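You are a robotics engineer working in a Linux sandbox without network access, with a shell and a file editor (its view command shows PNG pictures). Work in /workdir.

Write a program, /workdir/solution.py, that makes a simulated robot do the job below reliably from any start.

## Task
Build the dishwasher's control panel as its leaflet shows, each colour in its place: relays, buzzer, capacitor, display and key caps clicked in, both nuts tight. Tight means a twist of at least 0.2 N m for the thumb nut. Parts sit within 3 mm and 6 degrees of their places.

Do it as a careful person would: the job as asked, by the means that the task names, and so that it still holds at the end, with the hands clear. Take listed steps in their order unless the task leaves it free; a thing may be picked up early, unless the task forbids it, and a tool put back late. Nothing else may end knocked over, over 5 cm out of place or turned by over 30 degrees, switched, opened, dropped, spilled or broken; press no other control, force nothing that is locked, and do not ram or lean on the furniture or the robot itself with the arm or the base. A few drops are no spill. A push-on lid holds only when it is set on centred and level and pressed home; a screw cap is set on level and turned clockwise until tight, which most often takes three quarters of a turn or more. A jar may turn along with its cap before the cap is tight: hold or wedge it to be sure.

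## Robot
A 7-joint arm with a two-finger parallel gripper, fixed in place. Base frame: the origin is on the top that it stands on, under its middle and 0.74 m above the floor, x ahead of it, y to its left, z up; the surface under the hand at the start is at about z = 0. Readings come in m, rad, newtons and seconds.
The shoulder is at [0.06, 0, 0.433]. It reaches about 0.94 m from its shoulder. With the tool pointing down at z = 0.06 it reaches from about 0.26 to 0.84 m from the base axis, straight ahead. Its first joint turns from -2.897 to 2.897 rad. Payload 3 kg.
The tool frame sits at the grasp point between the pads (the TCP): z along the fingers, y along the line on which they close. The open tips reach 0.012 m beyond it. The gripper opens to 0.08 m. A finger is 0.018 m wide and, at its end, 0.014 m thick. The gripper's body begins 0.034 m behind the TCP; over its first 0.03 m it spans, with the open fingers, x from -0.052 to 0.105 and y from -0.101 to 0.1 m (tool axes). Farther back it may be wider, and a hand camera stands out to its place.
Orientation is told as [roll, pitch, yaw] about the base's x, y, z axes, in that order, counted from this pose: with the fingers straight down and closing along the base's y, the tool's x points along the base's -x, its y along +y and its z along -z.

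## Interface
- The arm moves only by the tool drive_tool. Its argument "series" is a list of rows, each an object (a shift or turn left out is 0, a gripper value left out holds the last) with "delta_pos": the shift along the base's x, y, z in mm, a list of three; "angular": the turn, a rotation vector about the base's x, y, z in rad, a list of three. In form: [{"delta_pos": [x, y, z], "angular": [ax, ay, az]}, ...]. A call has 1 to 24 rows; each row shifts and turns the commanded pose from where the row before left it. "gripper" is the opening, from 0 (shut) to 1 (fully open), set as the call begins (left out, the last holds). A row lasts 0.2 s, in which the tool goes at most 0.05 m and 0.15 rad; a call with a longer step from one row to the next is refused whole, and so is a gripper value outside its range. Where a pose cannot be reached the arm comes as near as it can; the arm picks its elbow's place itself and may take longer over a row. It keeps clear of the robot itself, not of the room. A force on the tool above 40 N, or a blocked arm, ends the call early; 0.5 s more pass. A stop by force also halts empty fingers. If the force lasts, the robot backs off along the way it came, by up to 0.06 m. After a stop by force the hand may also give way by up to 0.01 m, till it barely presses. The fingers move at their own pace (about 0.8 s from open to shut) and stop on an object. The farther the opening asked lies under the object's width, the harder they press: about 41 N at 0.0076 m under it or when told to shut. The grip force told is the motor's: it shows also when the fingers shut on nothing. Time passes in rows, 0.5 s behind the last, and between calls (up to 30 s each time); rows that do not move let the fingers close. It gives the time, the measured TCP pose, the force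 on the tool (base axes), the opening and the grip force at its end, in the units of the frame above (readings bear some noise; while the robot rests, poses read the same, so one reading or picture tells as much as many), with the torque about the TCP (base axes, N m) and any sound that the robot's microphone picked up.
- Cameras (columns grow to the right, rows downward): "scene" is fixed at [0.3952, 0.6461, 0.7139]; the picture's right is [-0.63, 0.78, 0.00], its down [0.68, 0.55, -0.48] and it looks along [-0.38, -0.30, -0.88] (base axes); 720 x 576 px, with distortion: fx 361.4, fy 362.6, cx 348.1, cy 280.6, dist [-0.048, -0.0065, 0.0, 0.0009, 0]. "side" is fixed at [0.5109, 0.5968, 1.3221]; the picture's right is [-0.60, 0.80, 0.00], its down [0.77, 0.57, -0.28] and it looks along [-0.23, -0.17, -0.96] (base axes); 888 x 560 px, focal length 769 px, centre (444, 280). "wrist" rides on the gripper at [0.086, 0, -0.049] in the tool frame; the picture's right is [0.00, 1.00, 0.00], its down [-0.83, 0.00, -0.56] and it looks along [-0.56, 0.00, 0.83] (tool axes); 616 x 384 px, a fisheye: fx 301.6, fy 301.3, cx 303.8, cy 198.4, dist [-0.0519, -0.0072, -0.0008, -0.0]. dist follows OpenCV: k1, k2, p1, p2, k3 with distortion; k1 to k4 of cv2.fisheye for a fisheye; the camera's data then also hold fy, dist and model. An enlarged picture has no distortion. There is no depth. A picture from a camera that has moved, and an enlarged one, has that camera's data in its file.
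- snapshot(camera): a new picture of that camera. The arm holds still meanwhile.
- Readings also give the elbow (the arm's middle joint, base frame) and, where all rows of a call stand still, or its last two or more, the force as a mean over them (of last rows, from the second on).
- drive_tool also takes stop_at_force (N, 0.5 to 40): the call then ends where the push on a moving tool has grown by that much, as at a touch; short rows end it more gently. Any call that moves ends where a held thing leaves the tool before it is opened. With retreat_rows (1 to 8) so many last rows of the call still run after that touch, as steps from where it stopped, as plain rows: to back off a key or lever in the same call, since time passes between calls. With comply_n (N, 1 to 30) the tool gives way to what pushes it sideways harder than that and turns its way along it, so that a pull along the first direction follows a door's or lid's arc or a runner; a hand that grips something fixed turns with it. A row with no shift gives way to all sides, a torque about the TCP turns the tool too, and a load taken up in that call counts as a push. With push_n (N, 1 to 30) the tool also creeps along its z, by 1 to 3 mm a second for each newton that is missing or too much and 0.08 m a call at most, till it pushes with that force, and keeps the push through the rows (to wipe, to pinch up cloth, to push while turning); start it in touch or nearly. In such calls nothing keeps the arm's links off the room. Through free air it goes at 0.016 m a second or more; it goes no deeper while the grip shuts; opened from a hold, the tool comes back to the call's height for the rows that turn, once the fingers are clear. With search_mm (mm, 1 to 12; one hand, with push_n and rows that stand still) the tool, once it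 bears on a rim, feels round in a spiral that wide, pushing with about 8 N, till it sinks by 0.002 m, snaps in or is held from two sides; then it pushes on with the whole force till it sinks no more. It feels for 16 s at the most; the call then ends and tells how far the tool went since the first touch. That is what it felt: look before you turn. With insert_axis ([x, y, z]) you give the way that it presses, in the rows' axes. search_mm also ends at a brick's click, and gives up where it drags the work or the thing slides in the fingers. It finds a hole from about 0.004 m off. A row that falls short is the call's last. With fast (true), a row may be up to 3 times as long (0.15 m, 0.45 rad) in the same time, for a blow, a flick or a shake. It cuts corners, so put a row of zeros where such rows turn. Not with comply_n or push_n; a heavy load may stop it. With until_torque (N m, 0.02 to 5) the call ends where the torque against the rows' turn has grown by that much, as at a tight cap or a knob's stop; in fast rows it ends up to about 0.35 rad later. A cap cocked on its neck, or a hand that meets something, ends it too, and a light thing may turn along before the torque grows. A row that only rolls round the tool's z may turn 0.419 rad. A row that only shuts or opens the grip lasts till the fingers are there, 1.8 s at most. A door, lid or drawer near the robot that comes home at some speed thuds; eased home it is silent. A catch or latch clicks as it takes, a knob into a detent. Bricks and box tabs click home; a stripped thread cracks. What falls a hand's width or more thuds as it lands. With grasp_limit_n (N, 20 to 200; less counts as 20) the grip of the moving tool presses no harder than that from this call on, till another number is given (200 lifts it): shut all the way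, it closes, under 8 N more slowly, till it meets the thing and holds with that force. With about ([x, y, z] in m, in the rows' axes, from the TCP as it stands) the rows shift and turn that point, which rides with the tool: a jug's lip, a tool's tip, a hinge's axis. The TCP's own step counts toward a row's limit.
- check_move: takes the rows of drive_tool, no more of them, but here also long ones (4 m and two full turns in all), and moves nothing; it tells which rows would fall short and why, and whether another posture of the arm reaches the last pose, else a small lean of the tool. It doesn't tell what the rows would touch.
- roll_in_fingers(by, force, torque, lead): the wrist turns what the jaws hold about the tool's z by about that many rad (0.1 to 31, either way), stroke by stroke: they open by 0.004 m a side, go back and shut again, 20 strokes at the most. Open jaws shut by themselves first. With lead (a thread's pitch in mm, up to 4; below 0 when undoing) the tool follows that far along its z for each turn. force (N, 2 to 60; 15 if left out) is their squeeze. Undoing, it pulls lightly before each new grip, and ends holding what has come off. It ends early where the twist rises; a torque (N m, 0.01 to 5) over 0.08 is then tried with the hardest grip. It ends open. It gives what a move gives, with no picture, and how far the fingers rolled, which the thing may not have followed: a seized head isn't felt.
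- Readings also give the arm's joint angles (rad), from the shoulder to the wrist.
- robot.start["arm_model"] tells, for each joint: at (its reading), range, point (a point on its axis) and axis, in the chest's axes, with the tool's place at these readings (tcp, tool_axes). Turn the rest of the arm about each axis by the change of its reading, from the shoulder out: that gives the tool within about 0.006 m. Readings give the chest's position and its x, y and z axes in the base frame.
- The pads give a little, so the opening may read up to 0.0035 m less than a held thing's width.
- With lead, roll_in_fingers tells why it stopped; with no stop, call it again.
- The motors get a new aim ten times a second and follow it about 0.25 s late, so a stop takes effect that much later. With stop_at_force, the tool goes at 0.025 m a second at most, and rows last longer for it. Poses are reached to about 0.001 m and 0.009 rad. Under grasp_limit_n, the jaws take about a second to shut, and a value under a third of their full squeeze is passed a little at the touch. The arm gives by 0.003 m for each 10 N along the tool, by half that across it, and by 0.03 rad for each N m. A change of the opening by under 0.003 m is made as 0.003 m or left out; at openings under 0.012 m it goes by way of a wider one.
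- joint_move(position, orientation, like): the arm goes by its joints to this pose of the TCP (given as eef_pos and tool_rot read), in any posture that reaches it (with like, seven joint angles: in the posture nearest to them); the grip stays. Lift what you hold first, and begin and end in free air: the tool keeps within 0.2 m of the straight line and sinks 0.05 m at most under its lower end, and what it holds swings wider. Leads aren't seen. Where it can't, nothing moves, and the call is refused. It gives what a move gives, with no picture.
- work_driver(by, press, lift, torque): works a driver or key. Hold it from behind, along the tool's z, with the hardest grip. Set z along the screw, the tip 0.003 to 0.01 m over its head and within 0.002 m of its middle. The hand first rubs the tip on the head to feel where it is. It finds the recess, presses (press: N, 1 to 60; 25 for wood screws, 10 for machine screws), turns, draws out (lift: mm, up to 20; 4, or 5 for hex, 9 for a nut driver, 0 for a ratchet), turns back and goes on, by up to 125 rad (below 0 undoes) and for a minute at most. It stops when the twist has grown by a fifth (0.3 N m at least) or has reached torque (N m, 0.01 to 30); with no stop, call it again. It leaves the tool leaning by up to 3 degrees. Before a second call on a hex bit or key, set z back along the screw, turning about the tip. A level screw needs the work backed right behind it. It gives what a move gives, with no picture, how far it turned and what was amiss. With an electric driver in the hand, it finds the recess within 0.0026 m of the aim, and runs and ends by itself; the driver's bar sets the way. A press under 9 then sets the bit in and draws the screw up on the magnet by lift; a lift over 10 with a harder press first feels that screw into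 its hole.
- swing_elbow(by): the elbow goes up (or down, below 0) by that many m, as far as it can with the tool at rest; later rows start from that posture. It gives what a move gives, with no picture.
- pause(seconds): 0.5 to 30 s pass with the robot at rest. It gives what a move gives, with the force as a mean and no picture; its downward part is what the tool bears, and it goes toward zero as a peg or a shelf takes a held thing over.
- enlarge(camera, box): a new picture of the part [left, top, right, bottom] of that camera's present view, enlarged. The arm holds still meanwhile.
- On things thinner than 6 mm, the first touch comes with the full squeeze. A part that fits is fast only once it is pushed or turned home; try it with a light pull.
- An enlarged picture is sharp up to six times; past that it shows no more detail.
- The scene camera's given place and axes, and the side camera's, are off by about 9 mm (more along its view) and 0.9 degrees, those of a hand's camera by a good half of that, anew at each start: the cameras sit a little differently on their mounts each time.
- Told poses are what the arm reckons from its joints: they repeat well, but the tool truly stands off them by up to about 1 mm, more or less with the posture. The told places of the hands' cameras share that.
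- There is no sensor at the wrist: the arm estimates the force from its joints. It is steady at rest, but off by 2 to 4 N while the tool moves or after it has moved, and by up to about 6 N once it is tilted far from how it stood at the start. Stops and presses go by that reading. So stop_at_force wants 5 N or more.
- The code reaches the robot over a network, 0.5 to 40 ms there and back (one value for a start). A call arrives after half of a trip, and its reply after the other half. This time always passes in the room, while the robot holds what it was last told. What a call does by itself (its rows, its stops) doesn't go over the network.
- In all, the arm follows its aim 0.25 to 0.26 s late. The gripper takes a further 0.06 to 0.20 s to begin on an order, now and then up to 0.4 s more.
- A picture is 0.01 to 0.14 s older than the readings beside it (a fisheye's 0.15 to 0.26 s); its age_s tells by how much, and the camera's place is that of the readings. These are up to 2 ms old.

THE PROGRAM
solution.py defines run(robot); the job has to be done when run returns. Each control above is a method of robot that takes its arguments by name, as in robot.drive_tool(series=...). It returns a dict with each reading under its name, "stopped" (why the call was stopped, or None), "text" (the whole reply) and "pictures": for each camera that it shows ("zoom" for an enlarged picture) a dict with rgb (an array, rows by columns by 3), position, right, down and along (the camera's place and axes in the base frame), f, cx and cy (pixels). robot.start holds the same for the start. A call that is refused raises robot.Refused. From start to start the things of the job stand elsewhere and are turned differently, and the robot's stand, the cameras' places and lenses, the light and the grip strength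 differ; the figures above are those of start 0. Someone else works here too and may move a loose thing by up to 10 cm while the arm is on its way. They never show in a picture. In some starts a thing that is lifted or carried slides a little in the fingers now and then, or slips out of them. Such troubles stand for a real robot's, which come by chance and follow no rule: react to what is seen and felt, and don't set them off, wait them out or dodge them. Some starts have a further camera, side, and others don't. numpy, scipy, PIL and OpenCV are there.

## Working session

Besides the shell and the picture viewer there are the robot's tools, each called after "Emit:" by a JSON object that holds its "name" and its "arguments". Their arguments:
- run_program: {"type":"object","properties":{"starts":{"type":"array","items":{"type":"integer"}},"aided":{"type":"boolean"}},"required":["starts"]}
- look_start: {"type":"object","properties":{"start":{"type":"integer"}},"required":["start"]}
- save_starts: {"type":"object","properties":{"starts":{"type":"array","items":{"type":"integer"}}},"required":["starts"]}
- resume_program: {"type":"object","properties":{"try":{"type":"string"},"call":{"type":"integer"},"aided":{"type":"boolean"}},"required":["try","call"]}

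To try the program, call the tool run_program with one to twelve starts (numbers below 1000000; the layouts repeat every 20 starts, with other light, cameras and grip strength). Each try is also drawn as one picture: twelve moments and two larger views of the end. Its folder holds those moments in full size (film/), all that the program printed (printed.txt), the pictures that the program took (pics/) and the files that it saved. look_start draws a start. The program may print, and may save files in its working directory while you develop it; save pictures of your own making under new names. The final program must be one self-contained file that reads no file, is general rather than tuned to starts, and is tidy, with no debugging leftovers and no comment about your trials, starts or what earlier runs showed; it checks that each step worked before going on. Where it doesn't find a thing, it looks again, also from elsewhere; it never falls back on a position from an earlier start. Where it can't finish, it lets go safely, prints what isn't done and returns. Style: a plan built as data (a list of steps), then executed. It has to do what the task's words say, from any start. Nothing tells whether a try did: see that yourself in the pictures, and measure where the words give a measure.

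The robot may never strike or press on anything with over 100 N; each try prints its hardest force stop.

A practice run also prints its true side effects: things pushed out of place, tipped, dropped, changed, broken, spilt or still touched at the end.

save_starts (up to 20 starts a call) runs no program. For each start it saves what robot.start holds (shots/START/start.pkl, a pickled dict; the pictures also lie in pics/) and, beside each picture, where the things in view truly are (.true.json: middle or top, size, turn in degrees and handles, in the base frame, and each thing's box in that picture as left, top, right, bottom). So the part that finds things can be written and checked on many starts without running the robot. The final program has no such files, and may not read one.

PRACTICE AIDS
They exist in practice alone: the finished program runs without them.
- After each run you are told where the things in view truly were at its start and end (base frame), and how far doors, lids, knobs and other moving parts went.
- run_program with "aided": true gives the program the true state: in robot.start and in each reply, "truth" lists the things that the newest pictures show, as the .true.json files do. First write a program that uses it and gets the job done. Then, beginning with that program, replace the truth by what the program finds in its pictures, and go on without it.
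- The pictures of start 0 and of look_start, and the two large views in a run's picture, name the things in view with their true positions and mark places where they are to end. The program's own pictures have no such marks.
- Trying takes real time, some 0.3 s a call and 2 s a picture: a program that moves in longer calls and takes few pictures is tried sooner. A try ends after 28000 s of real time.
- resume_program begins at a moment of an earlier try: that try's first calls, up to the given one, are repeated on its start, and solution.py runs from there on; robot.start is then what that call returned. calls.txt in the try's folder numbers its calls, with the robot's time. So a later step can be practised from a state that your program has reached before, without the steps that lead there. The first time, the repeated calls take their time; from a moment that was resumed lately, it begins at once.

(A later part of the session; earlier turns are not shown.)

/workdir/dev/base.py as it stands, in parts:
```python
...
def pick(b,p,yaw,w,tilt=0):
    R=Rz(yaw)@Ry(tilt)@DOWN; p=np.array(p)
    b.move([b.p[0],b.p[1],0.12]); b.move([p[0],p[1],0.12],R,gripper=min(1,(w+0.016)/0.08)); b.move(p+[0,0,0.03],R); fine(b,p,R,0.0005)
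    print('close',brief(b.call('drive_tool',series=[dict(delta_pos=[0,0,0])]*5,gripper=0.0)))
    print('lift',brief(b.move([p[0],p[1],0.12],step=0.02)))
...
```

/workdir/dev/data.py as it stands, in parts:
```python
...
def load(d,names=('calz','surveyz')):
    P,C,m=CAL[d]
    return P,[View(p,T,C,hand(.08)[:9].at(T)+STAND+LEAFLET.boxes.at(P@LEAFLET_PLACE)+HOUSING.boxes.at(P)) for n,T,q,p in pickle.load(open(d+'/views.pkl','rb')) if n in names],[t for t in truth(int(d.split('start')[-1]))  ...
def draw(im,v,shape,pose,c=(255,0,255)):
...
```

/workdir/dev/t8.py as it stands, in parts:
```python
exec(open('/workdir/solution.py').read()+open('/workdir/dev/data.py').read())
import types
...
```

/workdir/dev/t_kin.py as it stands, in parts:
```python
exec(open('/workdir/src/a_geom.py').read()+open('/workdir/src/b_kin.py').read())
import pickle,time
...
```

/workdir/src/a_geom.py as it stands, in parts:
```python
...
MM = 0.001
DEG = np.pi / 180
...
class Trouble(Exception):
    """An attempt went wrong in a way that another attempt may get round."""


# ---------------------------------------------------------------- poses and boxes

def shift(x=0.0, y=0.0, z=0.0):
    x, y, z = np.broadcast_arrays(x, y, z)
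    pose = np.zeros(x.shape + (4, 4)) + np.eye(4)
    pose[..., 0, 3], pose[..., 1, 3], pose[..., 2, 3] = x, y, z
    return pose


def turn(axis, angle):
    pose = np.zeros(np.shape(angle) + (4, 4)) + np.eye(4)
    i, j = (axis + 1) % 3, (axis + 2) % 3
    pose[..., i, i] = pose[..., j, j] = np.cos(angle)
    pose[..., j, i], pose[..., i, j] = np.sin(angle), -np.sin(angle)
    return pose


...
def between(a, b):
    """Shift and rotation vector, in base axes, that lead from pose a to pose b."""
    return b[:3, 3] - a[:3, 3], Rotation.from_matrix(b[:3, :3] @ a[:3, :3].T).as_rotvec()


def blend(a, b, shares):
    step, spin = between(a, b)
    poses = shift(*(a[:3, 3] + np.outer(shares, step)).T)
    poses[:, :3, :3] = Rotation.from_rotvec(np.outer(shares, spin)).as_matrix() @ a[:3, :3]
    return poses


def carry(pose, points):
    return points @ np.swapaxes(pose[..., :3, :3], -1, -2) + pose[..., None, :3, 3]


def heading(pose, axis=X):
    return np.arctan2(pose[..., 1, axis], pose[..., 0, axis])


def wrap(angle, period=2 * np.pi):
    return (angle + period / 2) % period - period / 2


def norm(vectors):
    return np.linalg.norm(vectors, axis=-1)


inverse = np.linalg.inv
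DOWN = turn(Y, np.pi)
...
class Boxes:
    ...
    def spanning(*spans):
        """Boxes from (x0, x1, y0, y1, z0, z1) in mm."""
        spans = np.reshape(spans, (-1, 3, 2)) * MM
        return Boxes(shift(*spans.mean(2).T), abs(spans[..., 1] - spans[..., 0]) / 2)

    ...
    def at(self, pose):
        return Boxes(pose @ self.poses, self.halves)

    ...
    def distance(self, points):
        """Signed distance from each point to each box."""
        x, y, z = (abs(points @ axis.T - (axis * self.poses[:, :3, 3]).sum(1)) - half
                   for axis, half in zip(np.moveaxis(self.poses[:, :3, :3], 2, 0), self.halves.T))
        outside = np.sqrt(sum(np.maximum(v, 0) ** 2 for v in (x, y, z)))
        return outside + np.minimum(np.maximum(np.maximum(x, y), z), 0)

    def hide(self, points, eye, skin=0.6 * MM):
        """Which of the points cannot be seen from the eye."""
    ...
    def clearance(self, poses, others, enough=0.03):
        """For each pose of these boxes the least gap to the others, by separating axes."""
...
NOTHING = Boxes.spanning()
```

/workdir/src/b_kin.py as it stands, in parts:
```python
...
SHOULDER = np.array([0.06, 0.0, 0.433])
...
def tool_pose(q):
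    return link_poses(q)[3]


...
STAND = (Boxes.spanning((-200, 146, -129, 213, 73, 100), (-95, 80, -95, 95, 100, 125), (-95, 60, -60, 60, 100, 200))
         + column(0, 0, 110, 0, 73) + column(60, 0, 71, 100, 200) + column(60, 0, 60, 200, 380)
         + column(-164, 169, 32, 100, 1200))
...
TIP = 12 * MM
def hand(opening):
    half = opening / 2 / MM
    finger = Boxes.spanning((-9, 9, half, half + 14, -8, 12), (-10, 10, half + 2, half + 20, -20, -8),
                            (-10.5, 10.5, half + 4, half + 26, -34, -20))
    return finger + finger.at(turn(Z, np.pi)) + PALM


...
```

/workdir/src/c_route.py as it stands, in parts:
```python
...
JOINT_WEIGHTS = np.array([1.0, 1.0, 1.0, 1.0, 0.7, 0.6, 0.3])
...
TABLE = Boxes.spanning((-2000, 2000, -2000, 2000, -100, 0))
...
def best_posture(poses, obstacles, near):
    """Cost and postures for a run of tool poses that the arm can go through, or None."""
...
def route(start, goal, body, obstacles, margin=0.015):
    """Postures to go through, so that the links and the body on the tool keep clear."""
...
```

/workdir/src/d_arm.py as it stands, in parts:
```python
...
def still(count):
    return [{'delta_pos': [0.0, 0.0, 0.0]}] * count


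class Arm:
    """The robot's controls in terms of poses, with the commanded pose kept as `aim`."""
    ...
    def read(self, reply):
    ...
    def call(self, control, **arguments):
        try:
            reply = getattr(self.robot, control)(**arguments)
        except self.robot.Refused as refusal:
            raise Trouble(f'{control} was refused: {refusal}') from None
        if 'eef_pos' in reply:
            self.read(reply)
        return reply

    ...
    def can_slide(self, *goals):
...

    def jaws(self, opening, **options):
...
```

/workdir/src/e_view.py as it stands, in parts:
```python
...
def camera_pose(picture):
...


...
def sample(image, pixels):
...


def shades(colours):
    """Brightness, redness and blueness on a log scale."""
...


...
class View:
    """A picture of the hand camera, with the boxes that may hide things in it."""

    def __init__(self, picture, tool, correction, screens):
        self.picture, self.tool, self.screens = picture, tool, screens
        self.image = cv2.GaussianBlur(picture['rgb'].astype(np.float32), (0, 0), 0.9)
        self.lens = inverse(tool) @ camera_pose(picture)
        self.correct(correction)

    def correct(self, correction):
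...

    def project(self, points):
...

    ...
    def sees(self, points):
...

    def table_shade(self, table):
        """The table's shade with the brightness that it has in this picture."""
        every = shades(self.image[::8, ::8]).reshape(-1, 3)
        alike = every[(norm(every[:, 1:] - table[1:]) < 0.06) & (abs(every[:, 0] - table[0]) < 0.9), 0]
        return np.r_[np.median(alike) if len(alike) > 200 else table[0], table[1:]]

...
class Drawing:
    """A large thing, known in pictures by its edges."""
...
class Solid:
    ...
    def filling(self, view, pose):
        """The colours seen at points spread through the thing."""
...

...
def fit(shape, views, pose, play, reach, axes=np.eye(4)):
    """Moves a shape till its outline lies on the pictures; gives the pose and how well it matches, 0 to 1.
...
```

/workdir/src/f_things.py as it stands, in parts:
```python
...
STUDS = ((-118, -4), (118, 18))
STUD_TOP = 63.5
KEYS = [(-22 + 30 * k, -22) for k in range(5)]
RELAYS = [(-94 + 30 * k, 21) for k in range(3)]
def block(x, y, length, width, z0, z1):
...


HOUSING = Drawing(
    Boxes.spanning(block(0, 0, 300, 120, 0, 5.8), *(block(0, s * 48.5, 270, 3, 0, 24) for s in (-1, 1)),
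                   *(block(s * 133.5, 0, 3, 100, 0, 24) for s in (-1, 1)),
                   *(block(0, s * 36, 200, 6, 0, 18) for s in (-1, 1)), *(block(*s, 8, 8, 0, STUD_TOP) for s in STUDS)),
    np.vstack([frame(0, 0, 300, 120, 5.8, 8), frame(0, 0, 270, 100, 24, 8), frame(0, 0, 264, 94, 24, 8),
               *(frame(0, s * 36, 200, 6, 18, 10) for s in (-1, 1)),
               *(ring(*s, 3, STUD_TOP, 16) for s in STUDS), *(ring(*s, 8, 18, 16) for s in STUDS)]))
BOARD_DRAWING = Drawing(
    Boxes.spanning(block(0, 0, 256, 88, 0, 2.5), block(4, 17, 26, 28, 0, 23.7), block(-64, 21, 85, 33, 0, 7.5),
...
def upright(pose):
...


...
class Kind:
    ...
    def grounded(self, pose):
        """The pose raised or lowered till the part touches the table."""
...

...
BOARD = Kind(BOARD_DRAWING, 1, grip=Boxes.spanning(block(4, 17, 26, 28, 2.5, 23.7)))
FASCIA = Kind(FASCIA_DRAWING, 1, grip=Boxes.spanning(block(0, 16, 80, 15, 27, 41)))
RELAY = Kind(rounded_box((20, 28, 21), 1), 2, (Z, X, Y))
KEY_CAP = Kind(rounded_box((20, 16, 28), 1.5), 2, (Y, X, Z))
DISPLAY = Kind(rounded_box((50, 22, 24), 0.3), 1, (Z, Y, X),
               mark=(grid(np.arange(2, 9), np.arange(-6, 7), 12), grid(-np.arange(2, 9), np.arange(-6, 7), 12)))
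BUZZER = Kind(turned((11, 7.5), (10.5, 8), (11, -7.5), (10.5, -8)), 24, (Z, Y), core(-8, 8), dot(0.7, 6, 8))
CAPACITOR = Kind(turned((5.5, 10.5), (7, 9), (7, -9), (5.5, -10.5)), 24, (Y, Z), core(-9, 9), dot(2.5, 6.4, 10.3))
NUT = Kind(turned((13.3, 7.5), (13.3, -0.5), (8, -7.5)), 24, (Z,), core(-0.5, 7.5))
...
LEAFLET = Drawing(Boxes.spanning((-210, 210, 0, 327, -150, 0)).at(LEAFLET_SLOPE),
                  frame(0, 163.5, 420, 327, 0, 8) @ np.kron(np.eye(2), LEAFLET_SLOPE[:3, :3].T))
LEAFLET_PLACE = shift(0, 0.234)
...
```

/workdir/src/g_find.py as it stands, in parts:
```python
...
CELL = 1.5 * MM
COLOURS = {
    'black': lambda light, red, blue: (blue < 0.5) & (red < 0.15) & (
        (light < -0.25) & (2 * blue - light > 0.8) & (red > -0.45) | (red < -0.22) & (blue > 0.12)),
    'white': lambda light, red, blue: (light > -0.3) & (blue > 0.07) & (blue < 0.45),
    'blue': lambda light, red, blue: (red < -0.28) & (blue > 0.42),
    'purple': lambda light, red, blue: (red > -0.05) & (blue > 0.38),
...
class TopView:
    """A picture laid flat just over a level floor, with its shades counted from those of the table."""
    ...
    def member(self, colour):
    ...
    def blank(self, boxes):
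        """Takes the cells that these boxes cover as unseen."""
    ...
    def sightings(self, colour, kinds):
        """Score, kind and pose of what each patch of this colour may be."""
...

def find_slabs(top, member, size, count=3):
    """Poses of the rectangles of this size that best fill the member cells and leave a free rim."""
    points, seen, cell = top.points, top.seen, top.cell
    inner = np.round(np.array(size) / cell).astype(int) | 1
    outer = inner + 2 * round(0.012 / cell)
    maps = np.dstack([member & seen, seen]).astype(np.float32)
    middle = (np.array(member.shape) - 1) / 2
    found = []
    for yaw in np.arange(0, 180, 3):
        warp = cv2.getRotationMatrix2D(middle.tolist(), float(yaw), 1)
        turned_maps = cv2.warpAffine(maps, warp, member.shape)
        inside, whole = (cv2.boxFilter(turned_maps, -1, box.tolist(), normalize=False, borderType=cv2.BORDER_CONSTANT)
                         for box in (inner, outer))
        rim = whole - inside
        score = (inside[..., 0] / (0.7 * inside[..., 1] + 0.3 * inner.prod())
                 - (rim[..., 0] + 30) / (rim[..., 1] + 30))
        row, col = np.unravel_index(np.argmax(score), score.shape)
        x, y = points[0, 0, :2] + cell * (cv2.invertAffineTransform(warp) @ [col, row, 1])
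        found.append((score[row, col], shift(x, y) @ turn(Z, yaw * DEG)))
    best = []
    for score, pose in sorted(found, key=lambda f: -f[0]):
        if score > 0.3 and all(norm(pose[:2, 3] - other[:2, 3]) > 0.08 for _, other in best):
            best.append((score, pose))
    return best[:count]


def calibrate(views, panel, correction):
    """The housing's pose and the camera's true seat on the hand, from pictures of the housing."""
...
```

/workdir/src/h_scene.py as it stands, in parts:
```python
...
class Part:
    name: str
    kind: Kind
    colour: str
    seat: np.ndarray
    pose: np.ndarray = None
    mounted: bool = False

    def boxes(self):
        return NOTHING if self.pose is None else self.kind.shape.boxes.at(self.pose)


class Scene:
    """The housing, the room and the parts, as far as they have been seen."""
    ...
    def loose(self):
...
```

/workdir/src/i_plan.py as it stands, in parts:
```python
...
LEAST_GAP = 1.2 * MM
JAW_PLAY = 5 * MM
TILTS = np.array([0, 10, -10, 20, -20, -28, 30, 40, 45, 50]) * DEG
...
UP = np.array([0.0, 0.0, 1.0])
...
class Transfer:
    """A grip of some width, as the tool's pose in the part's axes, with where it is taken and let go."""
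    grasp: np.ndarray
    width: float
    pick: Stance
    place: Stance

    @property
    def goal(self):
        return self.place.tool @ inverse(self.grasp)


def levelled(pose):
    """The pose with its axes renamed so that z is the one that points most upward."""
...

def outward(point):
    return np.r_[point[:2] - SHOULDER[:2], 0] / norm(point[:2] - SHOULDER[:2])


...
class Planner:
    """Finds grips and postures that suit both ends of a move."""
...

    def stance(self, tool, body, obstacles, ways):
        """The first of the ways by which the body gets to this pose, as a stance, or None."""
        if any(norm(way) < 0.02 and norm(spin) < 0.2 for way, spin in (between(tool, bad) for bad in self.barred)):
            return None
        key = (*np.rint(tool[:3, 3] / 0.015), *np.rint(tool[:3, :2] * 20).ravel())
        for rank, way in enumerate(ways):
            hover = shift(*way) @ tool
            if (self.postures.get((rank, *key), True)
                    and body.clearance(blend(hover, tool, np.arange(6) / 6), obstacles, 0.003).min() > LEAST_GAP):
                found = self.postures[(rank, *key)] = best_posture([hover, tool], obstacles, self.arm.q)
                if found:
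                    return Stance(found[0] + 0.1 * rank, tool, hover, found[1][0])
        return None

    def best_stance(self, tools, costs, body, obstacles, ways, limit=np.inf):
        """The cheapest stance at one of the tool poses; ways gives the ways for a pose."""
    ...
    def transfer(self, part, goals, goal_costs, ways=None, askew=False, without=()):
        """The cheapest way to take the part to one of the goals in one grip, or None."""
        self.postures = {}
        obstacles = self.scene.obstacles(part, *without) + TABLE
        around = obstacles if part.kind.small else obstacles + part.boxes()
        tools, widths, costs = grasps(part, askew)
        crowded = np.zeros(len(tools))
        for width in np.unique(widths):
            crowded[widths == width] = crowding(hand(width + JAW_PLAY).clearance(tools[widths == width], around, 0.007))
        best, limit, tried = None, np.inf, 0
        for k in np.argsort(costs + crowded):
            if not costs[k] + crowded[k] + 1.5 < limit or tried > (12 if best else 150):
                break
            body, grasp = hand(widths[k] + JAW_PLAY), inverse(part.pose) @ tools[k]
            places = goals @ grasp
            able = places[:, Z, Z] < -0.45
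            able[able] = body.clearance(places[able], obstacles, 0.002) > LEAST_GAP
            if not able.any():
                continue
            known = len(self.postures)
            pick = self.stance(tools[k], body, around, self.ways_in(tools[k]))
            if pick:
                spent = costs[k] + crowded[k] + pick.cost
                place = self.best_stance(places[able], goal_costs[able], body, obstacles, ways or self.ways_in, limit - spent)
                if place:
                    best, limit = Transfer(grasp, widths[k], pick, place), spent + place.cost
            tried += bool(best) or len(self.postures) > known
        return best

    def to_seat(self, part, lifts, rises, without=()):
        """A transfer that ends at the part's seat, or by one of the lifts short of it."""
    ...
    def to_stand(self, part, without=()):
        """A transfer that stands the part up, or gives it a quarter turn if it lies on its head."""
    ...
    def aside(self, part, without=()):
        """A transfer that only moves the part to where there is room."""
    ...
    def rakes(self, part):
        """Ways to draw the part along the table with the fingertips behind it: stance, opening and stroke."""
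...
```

```bash
cd /workdir && cat > src/j_eyes.py <<'E'


# ---------------------------------------------------------------- moving about and looking

class Worker:
    """Moves the hand through the room and keeps the scene up to date."""

    def __init__(self, robot, parts):
        self.arm = Arm(robot)
        self.scene = Scene(parts)
        self.planner = Planner(self.scene, self.arm)
        self.correction = np.eye(4)
        self.held = self.grasp = self.width = None
        self.way_out = None
        height, width = robot.start['pictures']['wrist']['rgb'].shape[:2]
        self.zoom = [(width - height) // 2 + 6, 13, (width + height) // 2 - 8, height - 1]
        self.lens = inverse(self.arm.pose) @ camera_pose(robot.start['pictures']['wrist'])

    def body(self):
        load = self.held.kind.shape.boxes.at(inverse(self.grasp)) if self.held else NOTHING
        return hand(self.arm.gap) + load

    def check_grip(self):
        if self.held:
            self.held.pose = self.arm.pose @ inverse(self.grasp)
            if self.arm.gap < self.width - 0.005 or 'left the tool' in self.arm.stopped:
                part, self.held = self.held, None
                part.lose()
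                raise Trouble(f'the {part.name} slipped out of the fingers')

    def travel(self, q):
        stops = route(self.arm.q, q, self.body(), self.scene.obstacles(self.held))
        try:
            if stops is None:
                raise Blocked('there is no free way')
            for stop in stops:
                count = int(abs((stop - self.arm.q) * JOINT_WEIGHTS).max()) + 1
                for piece in np.linspace(self.arm.q, stop, count + 1)[1:]:
                    self.arm.swing(piece)
                    self.check_grip()
                    if self.arm.stopped:
                        raise Blocked(self.arm.stopped)
        except Blocked:
            self.planner.barred.append(tool_pose(q))
            raise

    def slide(self, goal, step=0.01, **options):
        whole_way = self.arm.slide(goal, step, **options)
        self.check_grip()
        return whole_way

    def screens(self, view, *without):
        """The view, with all that may hide things in it but the small loose parts and the ones named."""
        small = [part for part in self.scene.loose() if part.kind.small and part is not self.held]
        view.screens = hand(view.gap)[:9].at(view.tool) + self.scene.obstacles(*small, *without)
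        return view

    def picture(self, wide=False):
        self.arm.call('pause', seconds=0.5)
        self.check_grip()
        if wide:
            picture = self.arm.call('snapshot', camera='wrist')['pictures']['wrist']
        else:
            picture = self.arm.call('enlarge', camera='wrist', box=self.zoom)['pictures']['zoom']
        return self.screens(View(picture, self.arm.pose, self.arm.gap, self.correction))

    def look_at(self, target, distance, side=0.0, lean=0.1, wide=False):
        """A picture of the target from about this side and lean of the line of sight, or None."""
        obstacles, options = self.scene.obstacles(self.held), []
        for more_side, more_lean, share in itertools.product((0, 0.5, -0.5, 1, -1), (0, -0.2, -0.4, -0.65, 0.2), (1, 1.25)):
            yaw = heading(shift() @ levelled(np.eye(4))) + np.arctan2(*outward(target)[1::-1]) + side + more_side
            camera = (shift(*target) @ turn(Z, yaw) @ turn(Y, -lean - more_lean) @ DOWN @ turn(Z, np.pi / 2)
                      @ shift(z=-distance * share))
            options.append((abs(more_side) + 1.5 * abs(more_lean) + share, camera))
        for _, camera in sorted(options, key=lambda option: option[0]):
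            tool = camera @ inverse(self.lens)
            if (self.body().clearance(tool[None], obstacles + TABLE)[0] > 0.02
                    and not STAND.hide(target[None], camera[:3, 3], -0.012)[0]):
                found = best_posture([tool], obstacles, self.arm.q)
                if found and found[0] < 3:
                    try:
                        self.travel(found[1][0])
                    except Blocked:
                        continue
                    return self.picture(wide)
        return None

    def find_housing(self):
        start = np.arctan2(*outward(self.arm.pose[:3, 3])[1::-1])
        for swing in (0, 0.6, -0.6, 1.2, -1.2):
            tool = shift(SHOULDER[X]) @ turn(Z, wrap(start + swing)) @ shift(0.33, 0, 0.42) @ turn(Y, 0.5) @ DOWN
            found = best_posture([tool], STAND, self.arm.q)
            if not found:
                continue
            self.travel(found[1][0])
            view = self.picture(wide=True)
            top = TopView(view, view.eye * [1, 1, 0], 0.65, 0.004)
            dark = (top.shades[..., 0] - 0.8 * top.shades[..., 2] < -0.6) & top.seen
            for score, pose in find_slabs(top, dark, (0.305, 0.125), 1):
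                if score > 0.55:
                    self.scene.panel = pose if pose[:3, Y] @ pose[:3, 3] > 0 else pose @ turn(Z, np.pi)
                    return view
        raise Trouble('the housing was not found')

    def survey(self):
        """Finds the housing, trues the camera on it, and finds the leaflet and the parts."""
        scene = self.scene
        scene.panel = scene.leaflet = None
        scan = self.find_housing()
        overviews = [self.look_at(carry(scene.panel, np.array([[x, 0.05, 0]]))[0], 0.42) for x in (-0.33, 0, 0.33)]
        near = [self.look_at(scene.panel[:3, 3] + 0.02 * UP, 0.27, side, lean)
                for side, lean in ((0, -0.2), (-1.5, 0.15), (1.5, 0.15))]
        overviews = [view for view in overviews if view]
        views = overviews + [view for view in near if view]
        for view in views:
            view.screens = hand(view.gap)[:9].at(view.tool) + STAND
        for _ in range(2):
            scene.panel, self.correction, share = calibrate(views, scene.panel, self.correction)
        if share < 0.75:
            raise Trouble('the housing was not seen clearly')
        scan.correct(self.correction)
        leaflet, match = fit(LEAFLET, overviews, scene.panel @ LEAFLET_PLACE, [0.02, 0.02, 0, 0, 0, 0.01], 0.04, scene.panel)
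        scene.leaflet = leaflet if match > 0.5 else None
        scene.table_shade = np.median([TopView(view, view.focus(), 0.2, 0.004).table for view in overviews], 0)
        for part in scene.parts:
            if not part.kind.small:
                self.find_large(part, views + [scan])
        self.find_small(overviews, 0.33)
        for x, y in SEARCH_SPOTS:
            if all(part.pose is not None for part in scene.parts):
                break
            self.search(carry(scene.panel, np.array([[x, y, 0]]))[0], 0.36)

    def top_view(self, view, centre, half, cell, *without):
        top = TopView(self.screens(view, *without), centre, half, cell, self.scene.table_shade)
        if centre[Z] < 0.004:
            top.blank(HOUSING_BULK.at(self.scene.panel))
        return top

    def find_large(self, part, views):
        best = 0.45
        for view in views:
            top = self.top_view(view, view.focus(), 0.5, 0.004, part)
            for _, slab in find_slabs(top, top.member(part.colour), 2 * part.kind.shape.boxes.halves[0, :2], 1):
                for guess in (slab, slab @ turn(Z, np.pi)):
                    seeing = [self.screens(other, part) for other in views]
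                    pose, match = fit(part.kind.shape, seeing, guess, [0.012, 0.012, 0, 0, 0, 0.05], 0.02)
                    if match > best:
                        best, part.pose = match, pose
            if best > 0.7:
                break

    def find_small(self, views, half, centre=None, least=0.6):
        """Gives each loose small part the pose of the best sighting that fits it; tells which were seen."""
        parts = [part for part in self.scene.loose() if part.kind.small and part is not self.held]
        found = []
        for view in views:
            top = self.top_view(view, view.focus() if centre is None else centre, half, CELL)
            for colour in {part.colour for part in parts}:
                kinds = {part.kind for part in parts if part.colour == colour}
                found += [(*sighting, colour, view) for sighting in top.sightings(colour, kinds)]
        taken, seen = [], []
        for score, kind, pose, colour, view in sorted(found, key=lambda f: -f[0]):
            if score < least or any(norm(pose[:2, 3] - place) < 0.02 for place in taken):
                continue
            taken.append(pose[:2, 3])
            away = lambda part: 0.06 if part.pose is None else norm(part.pose[:2, 3] - pose[:2, 3])
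            alike = [part for part in parts if (part.kind, part.colour) == (kind, colour) and part not in seen]
            part = min(alike, key=away, default=None)
            if part and (away(part) < 0.015 or part.pose is None or score > 0.72):
                if away(part) > 0.003 or abs(part.pose[Z, :3] @ pose[Z, :3]) < 0.9:
                    part.pose = right_way_up(kind, pose, view)
                seen.append(part)
        return seen

    def search(self, place, distance, side=0.0):
        view = self.look_at(place, distance, side)
        if view:
            for part in self.scene.loose():
                if part.pose is None and not part.kind.small:
                    self.find_large(part, [view, self.picture(wide=True)])
            self.find_small([view], 0.7 * distance)

    def locate(self, part):
        """Looks for a part where it was last seen, then all over the table."""
        spots = carry(self.scene.panel, np.array([(x, y, 0) for x, y in SEARCH_SPOTS]))
        looks = [(spot, 0.36, 0) for spot in spots]
        if part.last_place is not None:
            near = 0.24 if part.kind.small else 0.36
            looks.sort(key=lambda look: norm(look[0] - part.last_place))
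            looks = [(part.last_place, near, 0), (part.last_place, 0.3, 1.3)] + looks
        for look in looks:
            if part.pose is None:
                self.search(*look)
        if part.pose is None:
            raise Trouble(f'the {part.name} was not found')


SEARCH_SPOTS = [(-0.38, 0.15), (-0.38, -0.1), (-0.12, -0.12), (0.12, -0.12), (0.38, -0.05), (0.38, 0.22), (0.12, 0.14),
                (-0.12, 0.14)]
E
cat > src/k_work.py <<'E'


# ---------------------------------------------------------------- handling parts

TOUCH = 8.0
SNAP_FORCE = 30.0
THREAD_PITCH = 1.25
NUT_TORQUE = 0.35


class Fitter(Worker):
    """Takes parts, turns them upright and mounts them."""

    def refit(self, part, view):
        """Trues the pose of a lying part by a close picture; tells whether it lies as was thought."""
        kind, old = part.kind, part.pose
        spin = 0 if kind.round and upright(old) else 0.08 if kind.small else 0.02
        self.screens(view, part)
        pose, match = fit(kind.shape, [view], old, [0.003, 0.003, 0.0003, 0, 0, spin], 0.005)
        note('refit', part.name, match, between(old, pose), view=view, shapes=[(kind.shape, pose)])
        if match < 0.5 or kind.small and not looks_like(part, pose, view, self.scene.table_shade):
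            part.lose()
            return False
        part.pose = right_way_up(kind, pose, view) if kind.small else pose
        way, spin = between(old, part.pose)
        return norm(way) < 0.008 and norm(spin) < 0.2

    def reach(self, stance):
        self.travel(stance.q)
        if not self.arm.can_slide(stance.tool):
            self.planner.barred.append(stance.tool)
            raise Trouble('the arm cannot go down there')

    def take(self, part, move):
        """Grips the part as planned and lifts it; tells False if the part was not as expected."""
        self.arm.jaws(move.width + JAW_PLAY + 0.003)
        self.reach(move.pick)
        view = self.picture()
        if not self.refit(part, view):
            return False
        tool = part.pose @ move.grasp
        hover = shift(*(move.pick.hover - move.pick.tool)[:3, 3]) @ tool
        obstacles = self.scene.obstacles(*[part] * part.kind.small) + TABLE
        for play in (0.012, 0.008, JAW_PLAY):
            gap = hand(move.width + play).clearance(blend(hover, tool, np.linspace(0, 1, 6)), obstacles).min()
            if gap > LEAST_GAP:
                break
        if gap < 0:
            return False
        self.arm.jaws(move.width + play)
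        self.slide(hover)
        self.way_out = hover
        if not self.slide(tool, 0.003, stop_at_force=TOUCH) and norm(between(self.arm.pose, tool)[0]) > 0.002:
            self.planner.barred.append(tool)
            part.lose()
            raise Trouble(f'the hand met something on its way to the {part.name}')
        self.arm.jaws(0)
        note('grip', part.name, self.arm.gap, move.width, between(tool, self.arm.pose))
        if abs(self.arm.gap - move.width) > (0.003 if move.square else 0.012):
            part.lose()
            raise Trouble(f'the grip on the {part.name} is not as planned')
        self.held, self.width = part, self.arm.gap
        self.grasp = inverse(part.pose) @ self.arm.pose @ shift(y=-(inverse(tool) @ self.arm.pose)[Y, 3])
        self.slide(hover, 0.005)
        self.way_out = None
        return True

    def see_grasp(self, view):
        """Trues the pose of the held part in the fingers."""
        part, old = self.held, self.held.pose
        play = [0.003, 0.0005, 0.003, 0.005, 0.08, 0.005] if part.kind.small else [0.003, 0.0005, 0.002, 0.005, 0.03, 0.01]
        pivot = shift(*(self.arm.pose[:3, 3] - old[:3, 3]))
        pose, match = fit(part.kind.shape, [self.screens(view, part)], old, play, 0.006, self.arm.pose)
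        note('in hand', part.name, match, between(inverse(self.grasp), inverse(self.arm.pose) @ pose), view=view,
             shapes=[(part.kind.shape, pose)])
        if match > 0.45:
            part.pose, self.grasp = pose, inverse(pose) @ self.arm.pose

    def let_go(self, pose):
        """Opens the fingers a little and leaves the held part at this pose."""
        part, self.held = self.held, None
        part.pose = pose
        self.arm.jaws(self.arm.gap + JAW_PLAY + 0.001)
        self.back_off()

    def back_off(self):
        if self.way_out is not None:
            way_out, self.way_out = self.way_out, None
            self.slide(way_out, 0.006)

    def set_down(self, place):
        """Carries the held part to a stance on the table and leaves it there."""
        part = self.held
        self.reach(place)
        self.see_grasp(self.picture())
        landed = part.kind.grounded(place.tool @ inverse(self.grasp))
        self.way_out = place.hover
        self.slide(shift(z=-0.001) @ landed @ self.grasp, 0.002, stop_at_force=TOUCH)
        note('set down', part.name, self.arm.stopped[:20], between(landed, part.pose))
        self.let_go(settled(part.kind, part.pose))

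    def shift_part(self, part, move):
        if self.take(part, move):
            self.set_down(move.place)

    def rake(self, part, stance, opening, stroke):
        self.arm.jaws(opening)
        self.reach(stance)
        old = part.pose
        if not self.refit(part, self.picture()):
            return
        tool = part.pose @ inverse(old) @ stance.tool
        self.way_out = stance.hover
        if not self.slide(tool, 0.003, stop_at_force=TOUCH):
            self.planner.barred.append(tool)
            raise Trouble(f'the fingers found no room behind the {part.name}')
        self.slide(shift(*stroke) @ tool, 0.004, stop_at_force=15)
        part.pose = shift(*(self.arm.pose - tool)[:3, 3]) @ part.pose
        self.way_out = shift(*(stance.hover - stance.tool)[:3, 3] - 0.003 * stroke / norm(stroke)) @ self.arm.pose
        self.back_off()
        part.lose()

    def make_way(self, part, plan):
        """Does one thing toward a grip that suits the part's seat."""
        planner = self.planner
        lying = part.pose[Z, Z] < 0.9
        move = lying and planner.to_stand(part) or part.kind.small and planner.aside(part)
        if move:
            return self.shift_part(part, move)
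        near = sorted((other for other in self.scene.loose() if other is not part and other.pose is not None),
                      key=lambda other: part.boxes().distance(other.pose[:3, 3]).min())[:4]
        for count in range(1, len(near) + 1):
            if plan(near[:count]) or part.kind.small and planner.aside(part, near[:count]):
                move = planner.aside(near[count - 1])
                if move:
                    return self.shift_part(near[count - 1], move)
        old, chosen = part.pose, None
        for rake in planner.rakes(part):
            chosen, part.pose = rake, shift(*0.8 * rake[2]) @ old
            works = plan(near) or planner.aside(part, near)
            part.pose = old
            if works:
                break
        if chosen is None:
            raise Trouble(f'there is no way to take the {part.name}')
        swept = shift(*np.outer(np.linspace(0, 1, 6), chosen[2]).T)
        for other in near:
            move = part.boxes().clearance(swept, other.boxes()).min() < 0.002 and planner.aside(other)
            if move:
                return self.shift_part(other, move)
        return self.rake(part, *chosen)

    def bring(self, part, lifts, rises):
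        """Takes the part and holds it over its seat; gives the transfer."""
        plan = lambda without=(): self.planner.to_seat(part, lifts, rises, without)
        for _ in range(8):
            if part.pose is None:
                self.locate(part)
            move = plan()
            if move is None:
                self.make_way(part, plan)
            elif self.take(part, move):
                self.reach(move.place)
                return move
        raise Trouble(f'the {part.name} could not be brought to its seat')

    def line_up(self, part, move, base):
        """The tool pose that puts the held part at its seat, from a picture of it and of what it goes on."""
        view = self.picture()
        self.see_grasp(view)
        shape = base.kind.shape if base else HOUSING
        pose = base.pose if base else self.scene.panel
        view.screens = hand(view.gap)[:9].at(view.tool) + STAND + part.boxes() + sum(
            (other.boxes() for other in self.scene.parts if other.mounted and other is not base and other.pose[Z, 3] > pose[Z, 3]), NOTHING)
        seen, match = fit(shape, [view], pose, [0.001, 0.001, 0.0005, 0, 0, 0.002], 0.002, pose)
        note('target', part.name, match, between(pose, seen), view=view, shapes=[(shape, seen)])
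        seat = shift(z=-(move.goal - self.scene.panel @ part.seat)[Z, 3]) @ move.goal
        if match > 0.5:
            seat = seen @ inverse(base.seat if base else np.eye(4)) @ inverse(self.scene.panel) @ seat
        return seat

    def feel_in(self, force, search=3):
        """Pushes the held part down, feeling round for its seat; tells whether it clicked."""
        self.arm.call('drive_tool', series=still(3), push_n=force, search_mm=search, insert_axis=[0, 0, -1])
        self.arm.aim = self.arm.pose
        note('feel', self.arm.text)
        self.check_grip()
        return 'snap' in self.arm.text

    def lower_onto_studs(self, part):
        entry = STUD_TOP * MM - part.seat[Z, 3] - (0.024 if part.kind is FASCIA else 0)
        move = self.bring(part, (0, 0.003), (STUD_TOP * MM - part.seat[Z, 3] + 0.01,))
        seat = self.line_up(part, move, None)
        tool = seat @ self.grasp
        back = shift(*self.scene.panel[:3, Y] * 0.008)
        self.slide(shift(z=(move.place.hover - move.place.tool)[Z, 3]) @ tool)
        self.way_out = self.arm.aim
        self.slide(shift(z=entry + 0.003) @ tool, 0.003, stop_at_force=TOUCH)
        note('low', self.arm.stopped[:20], between(seat, part.pose))
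        self.slide(shift(z=(move.goal - seat)[Z, 3] - 0.001) @ tool, 0.002, stop_at_force=TOUCH)
        note('down', self.arm.stopped[:20], between(seat, part.pose), self.arm.force)
        if part.pose[Z, 3] - seat[Z, 3] > 0.005:
            self.feel_in(10)
            note('down', between(seat, part.pose))
        self.let_go(seat)
        self.check_seat(part)

    def check_seat(self, part):
        view = self.screens(self.picture(), part)
        pose, match = fit(part.kind.shape, [view], part.pose, [0.001, 0.001, 0.003, 0.01, 0.01, 0.005], 0.004, self.scene.panel)
        note('seated', part.name, match, between(self.scene.panel @ part.seat, pose), view=view, shapes=[(part.kind.shape, pose)])
        part.mounted = True
        if not part.kind.small:
            part.pose = pose

    def base(self):
        return [part for part in self.scene.parts if part.mounted and not part.kind.small][-1]

    def click_in(self, part):
        entry = 0.019 if part.kind is KEY_CAP else 0.007
        move = self.bring(part, (0, 0.004, 0.008) if part.kind is KEY_CAP else (0,), (0.035, 0.022))
        lift = (move.goal - self.scene.panel @ part.seat)[Z, 3]
        seat = self.line_up(part, move, self.base())
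        tool = seat @ self.grasp
        self.slide(shift(z=(move.place.hover - move.goal @ move.grasp)[Z, 3] + lift) @ tool)
        self.way_out = self.arm.aim
        self.slide(shift(z=max(lift, 0.0)) @ tool, 0.002, stop_at_force=TOUCH)
        note('down', lift, self.arm.stopped[:20], between(seat, part.pose), self.arm.force, 'snap' in self.arm.text)
        clicked = 'snap' in self.arm.text
        if not clicked and (lift < 0.001 or part.pose[Z, 3] - seat[Z, 3] > entry - 0.003):
            clicked = self.feel_in(SNAP_FORCE)
            note('down', between(seat, part.pose))
        self.let_go(seat)
        if not clicked:
            self.press(part)
        self.check_seat(part)

    def press(self, part):
        top = carry(part.pose, part.kind.points)[:, Z].max()
        yaws, tilts = (v.ravel() for v in np.meshgrid(np.arange(12) * np.pi / 6, TILTS[:7]))
        edges = shift(9 * MM * np.sign(tilts), 0, -TIP)
        tools = shift(*part.pose[:2, 3], top) @ turn(Z, heading(self.scene.panel) + yaws) @ turn(Y, tilts) @ DOWN @ edges
        self.planner.postures = {}
        stance = self.planner.best_stance(tools, 3 * abs(tilts) + abs(np.sin(yaws)), hand(0), self.scene.obstacles(part),
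                                          lambda tool: np.outer((0.03, 0.022), UP))
        if stance is None:
            raise Trouble(f'the {part.name} cannot be pressed')
        self.arm.jaws(0)
        self.reach(stance)
        self.way_out = stance.hover
        self.slide(stance.tool, 0.002, stop_at_force=TOUCH)
        note('touch', self.arm.stopped[:20], between(stance.tool, self.arm.pose), 'snap' in self.arm.text)
        self.arm.call('drive_tool', series=still(15), push_n=SNAP_FORCE)
        self.arm.aim = self.arm.pose
        note('press', self.arm.text, between(stance.tool, self.arm.pose))
        self.back_off()

    def screw_on(self, part):
        move = self.bring(part, (0,), (0.035, 0.022))
        seat = self.line_up(part, move, self.base())
        tool = seat @ self.grasp
        self.slide(shift(z=0.02) @ tool)
        self.way_out = shift(z=0.035) @ tool
        self.slide(tool, 0.002, stop_at_force=TOUCH)
        note('down', self.arm.stopped[:20], between(seat, part.pose), self.arm.force)
        self.feel_in(10)
        note('down', between(seat, part.pose))
        self.held = None
        for _ in range(3):
            self.arm.call('roll_in_fingers', by=20, force=20, torque=NUT_TORQUE, lead=THREAD_PITCH)
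            note('roll', self.arm.text, between(tool, self.arm.pose))
            if 'tight' in self.arm.text or 'twist' in self.arm.text:
                break
        self.arm.aim = self.arm.pose
        self.way_out = shift(z=0.03) @ self.arm.pose
        self.back_off()
        part.pose = seat
        self.check_seat(part)

    def recover(self):
        """Gets the hand free, and puts down what it holds."""
        if self.way_out is not None and not self.held:
            self.arm.jaws(max(self.arm.gap, 0.0) + JAW_PLAY)
        self.back_off()
        if self.held:
            raise SystemExit('held')
E
cat > src/z_main.py <<'E'


# ---------------------------------------------------------------- the job

def seat(x, y, z):
    return shift(x * MM, y * MM, z * MM)


PLAN = [
    (Fitter.lower_onto_studs, 'circuit board', BOARD, 'green', seat(0, 0, 18)),
    *((Fitter.click_in, f'{colour} relay', RELAY, colour, seat(*place, 33.5))
      for colour, place in zip(('black', 'blue', 'orange'), RELAYS)),
    (Fitter.click_in, 'buzzer', BUZZER, 'black', seat(46, 21, 31)),
    (Fitter.click_in, 'capacitor', CAPACITOR, 'red', seat(83, 21, 33.5)),
    (Fitter.click_in, 'display', DISPLAY, 'black', seat(-72, -22, 35)),
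    (Fitter.lower_onto_studs, 'fascia', FASCIA, 'white', seat(0, 0, 24)),
    *((Fitter.screw_on, f'{side} nut', NUT, 'yellow', seat(*place, 58.5)) for side, place in zip(('left', 'right'), STUDS)),
    *((Fitter.click_in, f'{colour} key cap', KEY_CAP, colour, seat(*place, 46.5))
      for colour, place in zip(('red', 'white', 'yellow', 'purple', 'green'), KEYS)),
]
ATTEMPTS = 5


def attempt(fitter, action, *arguments):
    """Tries an action till it works; tells whether it did."""
    for _ in range(ATTEMPTS):
        try:
            fitter.recover()
            action(fitter, *arguments)
            return True
        except Trouble as trouble:
            print(f'Trouble: {trouble}.')
    return False


def run(robot):
    parts = [Part(*step[1:]) for step in PLAN]
    fitter = Fitter(robot, parts)
    start_notes(fitter)
    if attempt(fitter, Fitter.survey):
        after_survey(fitter)
        for (action, *_), part in zip(PLAN, parts):
            if not attempt(fitter, action, part):
                break
    missing = [part.name for part in parts if not part.mounted]
    print('Not mounted: ' + ', '.join(missing) if missing else 'The control panel is built.')
E
cat > dev/notes.py <<'E'
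import pickle,time,os,re
np.set_printoptions(precision=1,suppress=True,linewidth=200)
NOTE={'n':0,'f':None,'t0':time.time()}
def _fmt(v):
    if isinstance(v,tuple) and len(v)==2 and isinstance(v[0],np.ndarray): return f'{v[0]*1000}mm {v[1]/DEG}deg'
    if isinstance(v,(float,np.floating)): return '%.4g'%v
    if isinstance(v,str) and len(v)>150: return ' | '.join(l for l in v.split('\n') if not re.match(r'(time_s|eef_pos|tool_rot|finger_gap|grasp_force|joint angles|elbow|chest|truth)',l))[:600]
    return str(v)
def note(*a,view=None,shapes=()):
    f=NOTE['f']; tag=''
    if view is not None:
        NOTE['n']+=1; tag='#%d'%NOTE['n']; im=view.picture['rgb'].copy()
        for shape,pose in shapes:
            if isinstance(shape,Solid): cv2.polylines(im,[np.rint(cv2.convexHull(view.project(carry(pose,shape.hull)).astype(np.float32)).clip(-9999,9999)*16).astype(np.int32)],True,(255,0,255),1,cv2.LINE_AA,4)
            else:
                P=carry(pose,shape.edges[:,:3]); P=P[view.sees(P)&~shape.boxes.at(pose).hide(P,view.eye)]
                for p in view.project(P): cv2.circle(im,np.rint(p).astype(int).tolist(),1,(255,0,255),-1)
        cv2.putText(im,tag+' '+' '.join(map(_fmt,a[:3]))[:50],(4,16),0,.6,(0,255,255),1)
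        cv2.imwrite('n%03d.jpg'%NOTE['n'],im[:,:,::-1])
        pickle.dump(dict(a=a,picture=view.picture,tool=view.tool,gap=view.gap,correction=f.correction,screens=(view.screens.poses,view.screens.halves),poses=[p for s,p in shapes],table=f.scene.table_shade),open('n%03d.pkl'%NOTE['n'],'wb'))
    with open('log.txt','a') as o: o.write(f'c{NOTE["calls"]} {tag} '+' '.join(map(_fmt,a))+'\n')
def start_notes(f):
    NOTE['f']=f; NOTE['calls']=0; old=f.arm.call
    def call(control,**k):
        r=old(control,**k); NOTE['calls']+=1; NOTE['last']=r
        if r.get('stopped') and 'as much as was asked' not in r['stopped']: note('STOP',control,r['stopped'][:80],f.arm.force)
        if 'heard' in r['text'] and 'snap' not in r['text']: note('HEARD',re.findall('heard.*',r['text']))
        return r
    f.arm.call=call
    import builtins
    globals()['print']=lambda *a: (builtins.print(*a),note('PRINT',*a))
def after_survey(f):
    s=f.scene
    note('survey',s.panel[:3,3]*1000,heading(s.panel)/DEG,between(np.eye(4),f.correction),[p.name for p in s.parts if p.pose is None],'%.0fs'%(time.time()-NOTE['t0']))
E
python3 - <<'E'
def sub(f,a,b):
    s=open(f).read(); assert a in s,(f,a); open(f,'w').write(s.replace(a,b))
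sub('src/a_geom.py','''get round."""
''','''get round."""


class Blocked(Trouble):
    """The arm does not get to a pose."""
''')
sub('src/d_arm.py',"raise Trouble(f'{control} was","raise Blocked(f'{control} was")
sub('src/e_view.py','''    def __init__(self, picture, tool, correction, screens):
        self.picture, self.tool, self.screens = picture, tool, screens
''','''    def __init__(self, picture, tool, gap, correction):
        self.picture, self.tool, self.gap, self.screens = picture, tool, gap, NOTHING
''')
sub('src/e_view.py','''    def table_shade(''','''    def focus(self):
        """The point of the table in the middle of the picture."""
        return self.eye - self.camera[:3, Z] * self.eye[Z] / self.camera[Z, Z]

    def table_shade(''')
sub('src/h_scene.py','''    mounted: bool = False
''','''    last_place: np.ndarray = None
    mounted: bool = False

    def lose(self):
        self.pose, self.last_place = None, self.pose[:3, 3] * [1, 1, 0]
''')
sub('src/f_things.py','BOARD_DRAWING = Drawing(','HOUSING_BULK = HOUSING.boxes + Boxes.spanning(block(0, 0, 270, 100, 0, 24))\nBOARD_DRAWING = Drawing(')
sub('src/j_eyes.py',"heading(shift() @ levelled(np.eye(4))) + ","")
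sub('src/i_plan.py','''    width: float
    pick''','''    width: float
    square: bool
    pick''')
sub('src/i_plan.py',"Transfer(grasp, widths[k], pick, place)","Transfer(grasp, widths[k], not askew, pick, place)")
sub('src/i_plan.py','''        if any(norm(way) < 0.02 and norm(spin) < 0.2 for way, spin in (between(tool, bad) for bad in self.barred)):
            return None
''','')
sub('src/i_plan.py','''            if (self.postures.get((rank, *key), True)
''','''            if (self.postures.get((rank, *key), True) and not self.is_barred(tool) and not self.is_barred(hover)
''')
sub('src/i_plan.py','''    def stance(self''','''    def is_barred(self, tool):
        return any(norm(way) < 0.015 and norm(spin) < 0.15 for way, spin in (between(tool, bad) for bad in self.barred))

    def stance(self''')
sub('src/i_plan.py','''def outward(''','''def settled(kind, pose):
    """The pose in which a part comes to rest that is let go on the table at this pose."""
    flat = levelled(pose)
    return kind.grounded(shift(*pose[:3, 3]) @ turn(Z, heading(flat)) @ inverse(flat) @ pose)


def outward(''')
s=open('src/g_find.py').read()
a=s.index('def find_slabs(')
s=s[:a]+'''def looks_like(part, pose, view, table):
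    """Whether the picture has the part's colour where the part would be at this pose."""
    colours = shades(part.kind.shape.filling(view, pose)) - view.table_shade(table)
    return len(colours) > 20 and COLOURS[part.colour](*colours.T).mean() > 0.5


def right_way_up(kind, pose, view):
    """Of the poses with the same outline, the one at which the part's mark is seen, or else its top is up."""
    best = (-np.inf, pose)
    for rank, flip in enumerate((np.eye(4), turn(Z, np.pi), turn(X, np.pi), turn(Y, np.pi))):
        option = pose @ flip
        merit = 0.02 * option[Z, Z] - 0.001 * rank
        if kind.mark:
            bright, dark = (carry(option, points) for points in kind.mark)
            sight = view.eye - bright.mean(0)
            if option[:3, Z] @ sight > 0.25 * norm(sight) and view.sees(bright).all():
                light = [shades(sample(view.image, view.project(points)[None]))[..., 0].mean() for points in (bright, dark)]
                merit += light[0] - light[1] - 0.1
        if merit > best[0]:
            best = (merit, option)
    return best[1]


'''+s[a:]
open('src/g_find.py','w').write(s)
sub('dev/data.py',"return P,[View(p,T,C,hand(.08)[:9].at(T)+STAND+LEAFLET.boxes.at(P@LEAFLET_PLACE)+HOUSING.boxes.at(P))","return P,[View(p,T,.08,C)")
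E
python3 dev/build.py dev/notes.py
```

```text
1749 lines
```

Emit:
{"name": "run_program", "arguments": {"starts": [6]}}

```text
start 6: the program ran to its end; ended at 740 s after 536 calls; force stops 0; side effects: none; picture: runs/016_start6/film.png
truly, at the start (base frame, m): circuit board middle [0.046, 0.674, 0.012], turned 23.0 degrees; panel fascia middle [0.247, -0.007, 0.021], turned -74.0 degrees; black relay middle [0.495, 0.604, 0.011], turned 3.0 degrees; blue relay middle [0.36, 0.617, 0.011], turned -7.0 degrees; orange relay middle [0.213, 0.559, 0.011], turned 166.0 degrees; display module middle [0.068, 0.435, 0.012], turned 134.0 degrees; round buzzer middle [0.471, 0.695, 0.008], turned -62.0 degrees; brown capacitor middle [0.419, 0.557, 0.007], turned 174.0 degrees; red key cap middle [0.327, 0.369, 0.008], turned 29.0 degrees; white key cap middle [0.449, -0.023, 0.008], turned 45.0 degrees; yellow key cap middle [0.349, 0.228, 0.008], turned 32.0 degrees; purple key cap middle [0.435, 0.117, 0.008], turned 96.0 degrees; green key cap middle [0.374, 0.362, 0.008], turned 6.0 degrees; thumb nut middle [0.411, 0.184, 0.008], turned -168.0 degrees; thumb nut middle [0.363, 0.445, 0.008], turned -124.0 degrees
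truly, at the end (base frame, m): circuit board middle [0.242, 0.351, 0.03], turned -90.0 degrees; panel fascia middle [0.247, -0.007, 0.021], turned -74.0 degrees; black relay middle [0.263, 0.445, 0.031], turned -90.0 degrees; blue relay middle [0.263, 0.415, 0.031], turned -90.0 degrees; orange relay middle [0.263, 0.385, 0.031], turned -90.0 degrees; display module middle [0.068, 0.435, 0.012], turned 134.0 degrees; round buzzer middle [0.263, 0.305, 0.029], turned -154.0 degrees; brown capacitor middle [0.081, 0.589, 0.011], turned -125.0 degrees; red key cap middle [0.14, 0.593, 0.008], turned 93.0 degrees; white key cap middle [0.449, -0.023, 0.008], turned 45.0 degrees; yellow key cap middle [0.349, 0.228, 0.008], turned 32.0 degrees; purple key cap middle [0.435, 0.117, 0.008], turned 96.0 degrees; green key cap middle [0.374, 0.362, 0.008], turned 6.0 degrees; thumb nut middle [0.411, 0.184, 0.008], turned -168.0 degrees; thumb nut middle [0.363, 0.445, 0.008], turned -124.0 degrees; chipped impeller middle [0.203, -0.2, 0.011], turned -90.0 degrees
Trouble: the buzzer could not be brought to its seat.
Trouble: the capacitor was not found.
Trouble: the capacitor was not found.
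Trouble: the capacitor was not found.
Trouble: the capacitor was not found.
Trouble: the capacitor was not found.
Not mounted: capacitor, display, fascia, left nut, right nut, red key cap, white key cap, yellow key cap, purple key cap, green key cap
```

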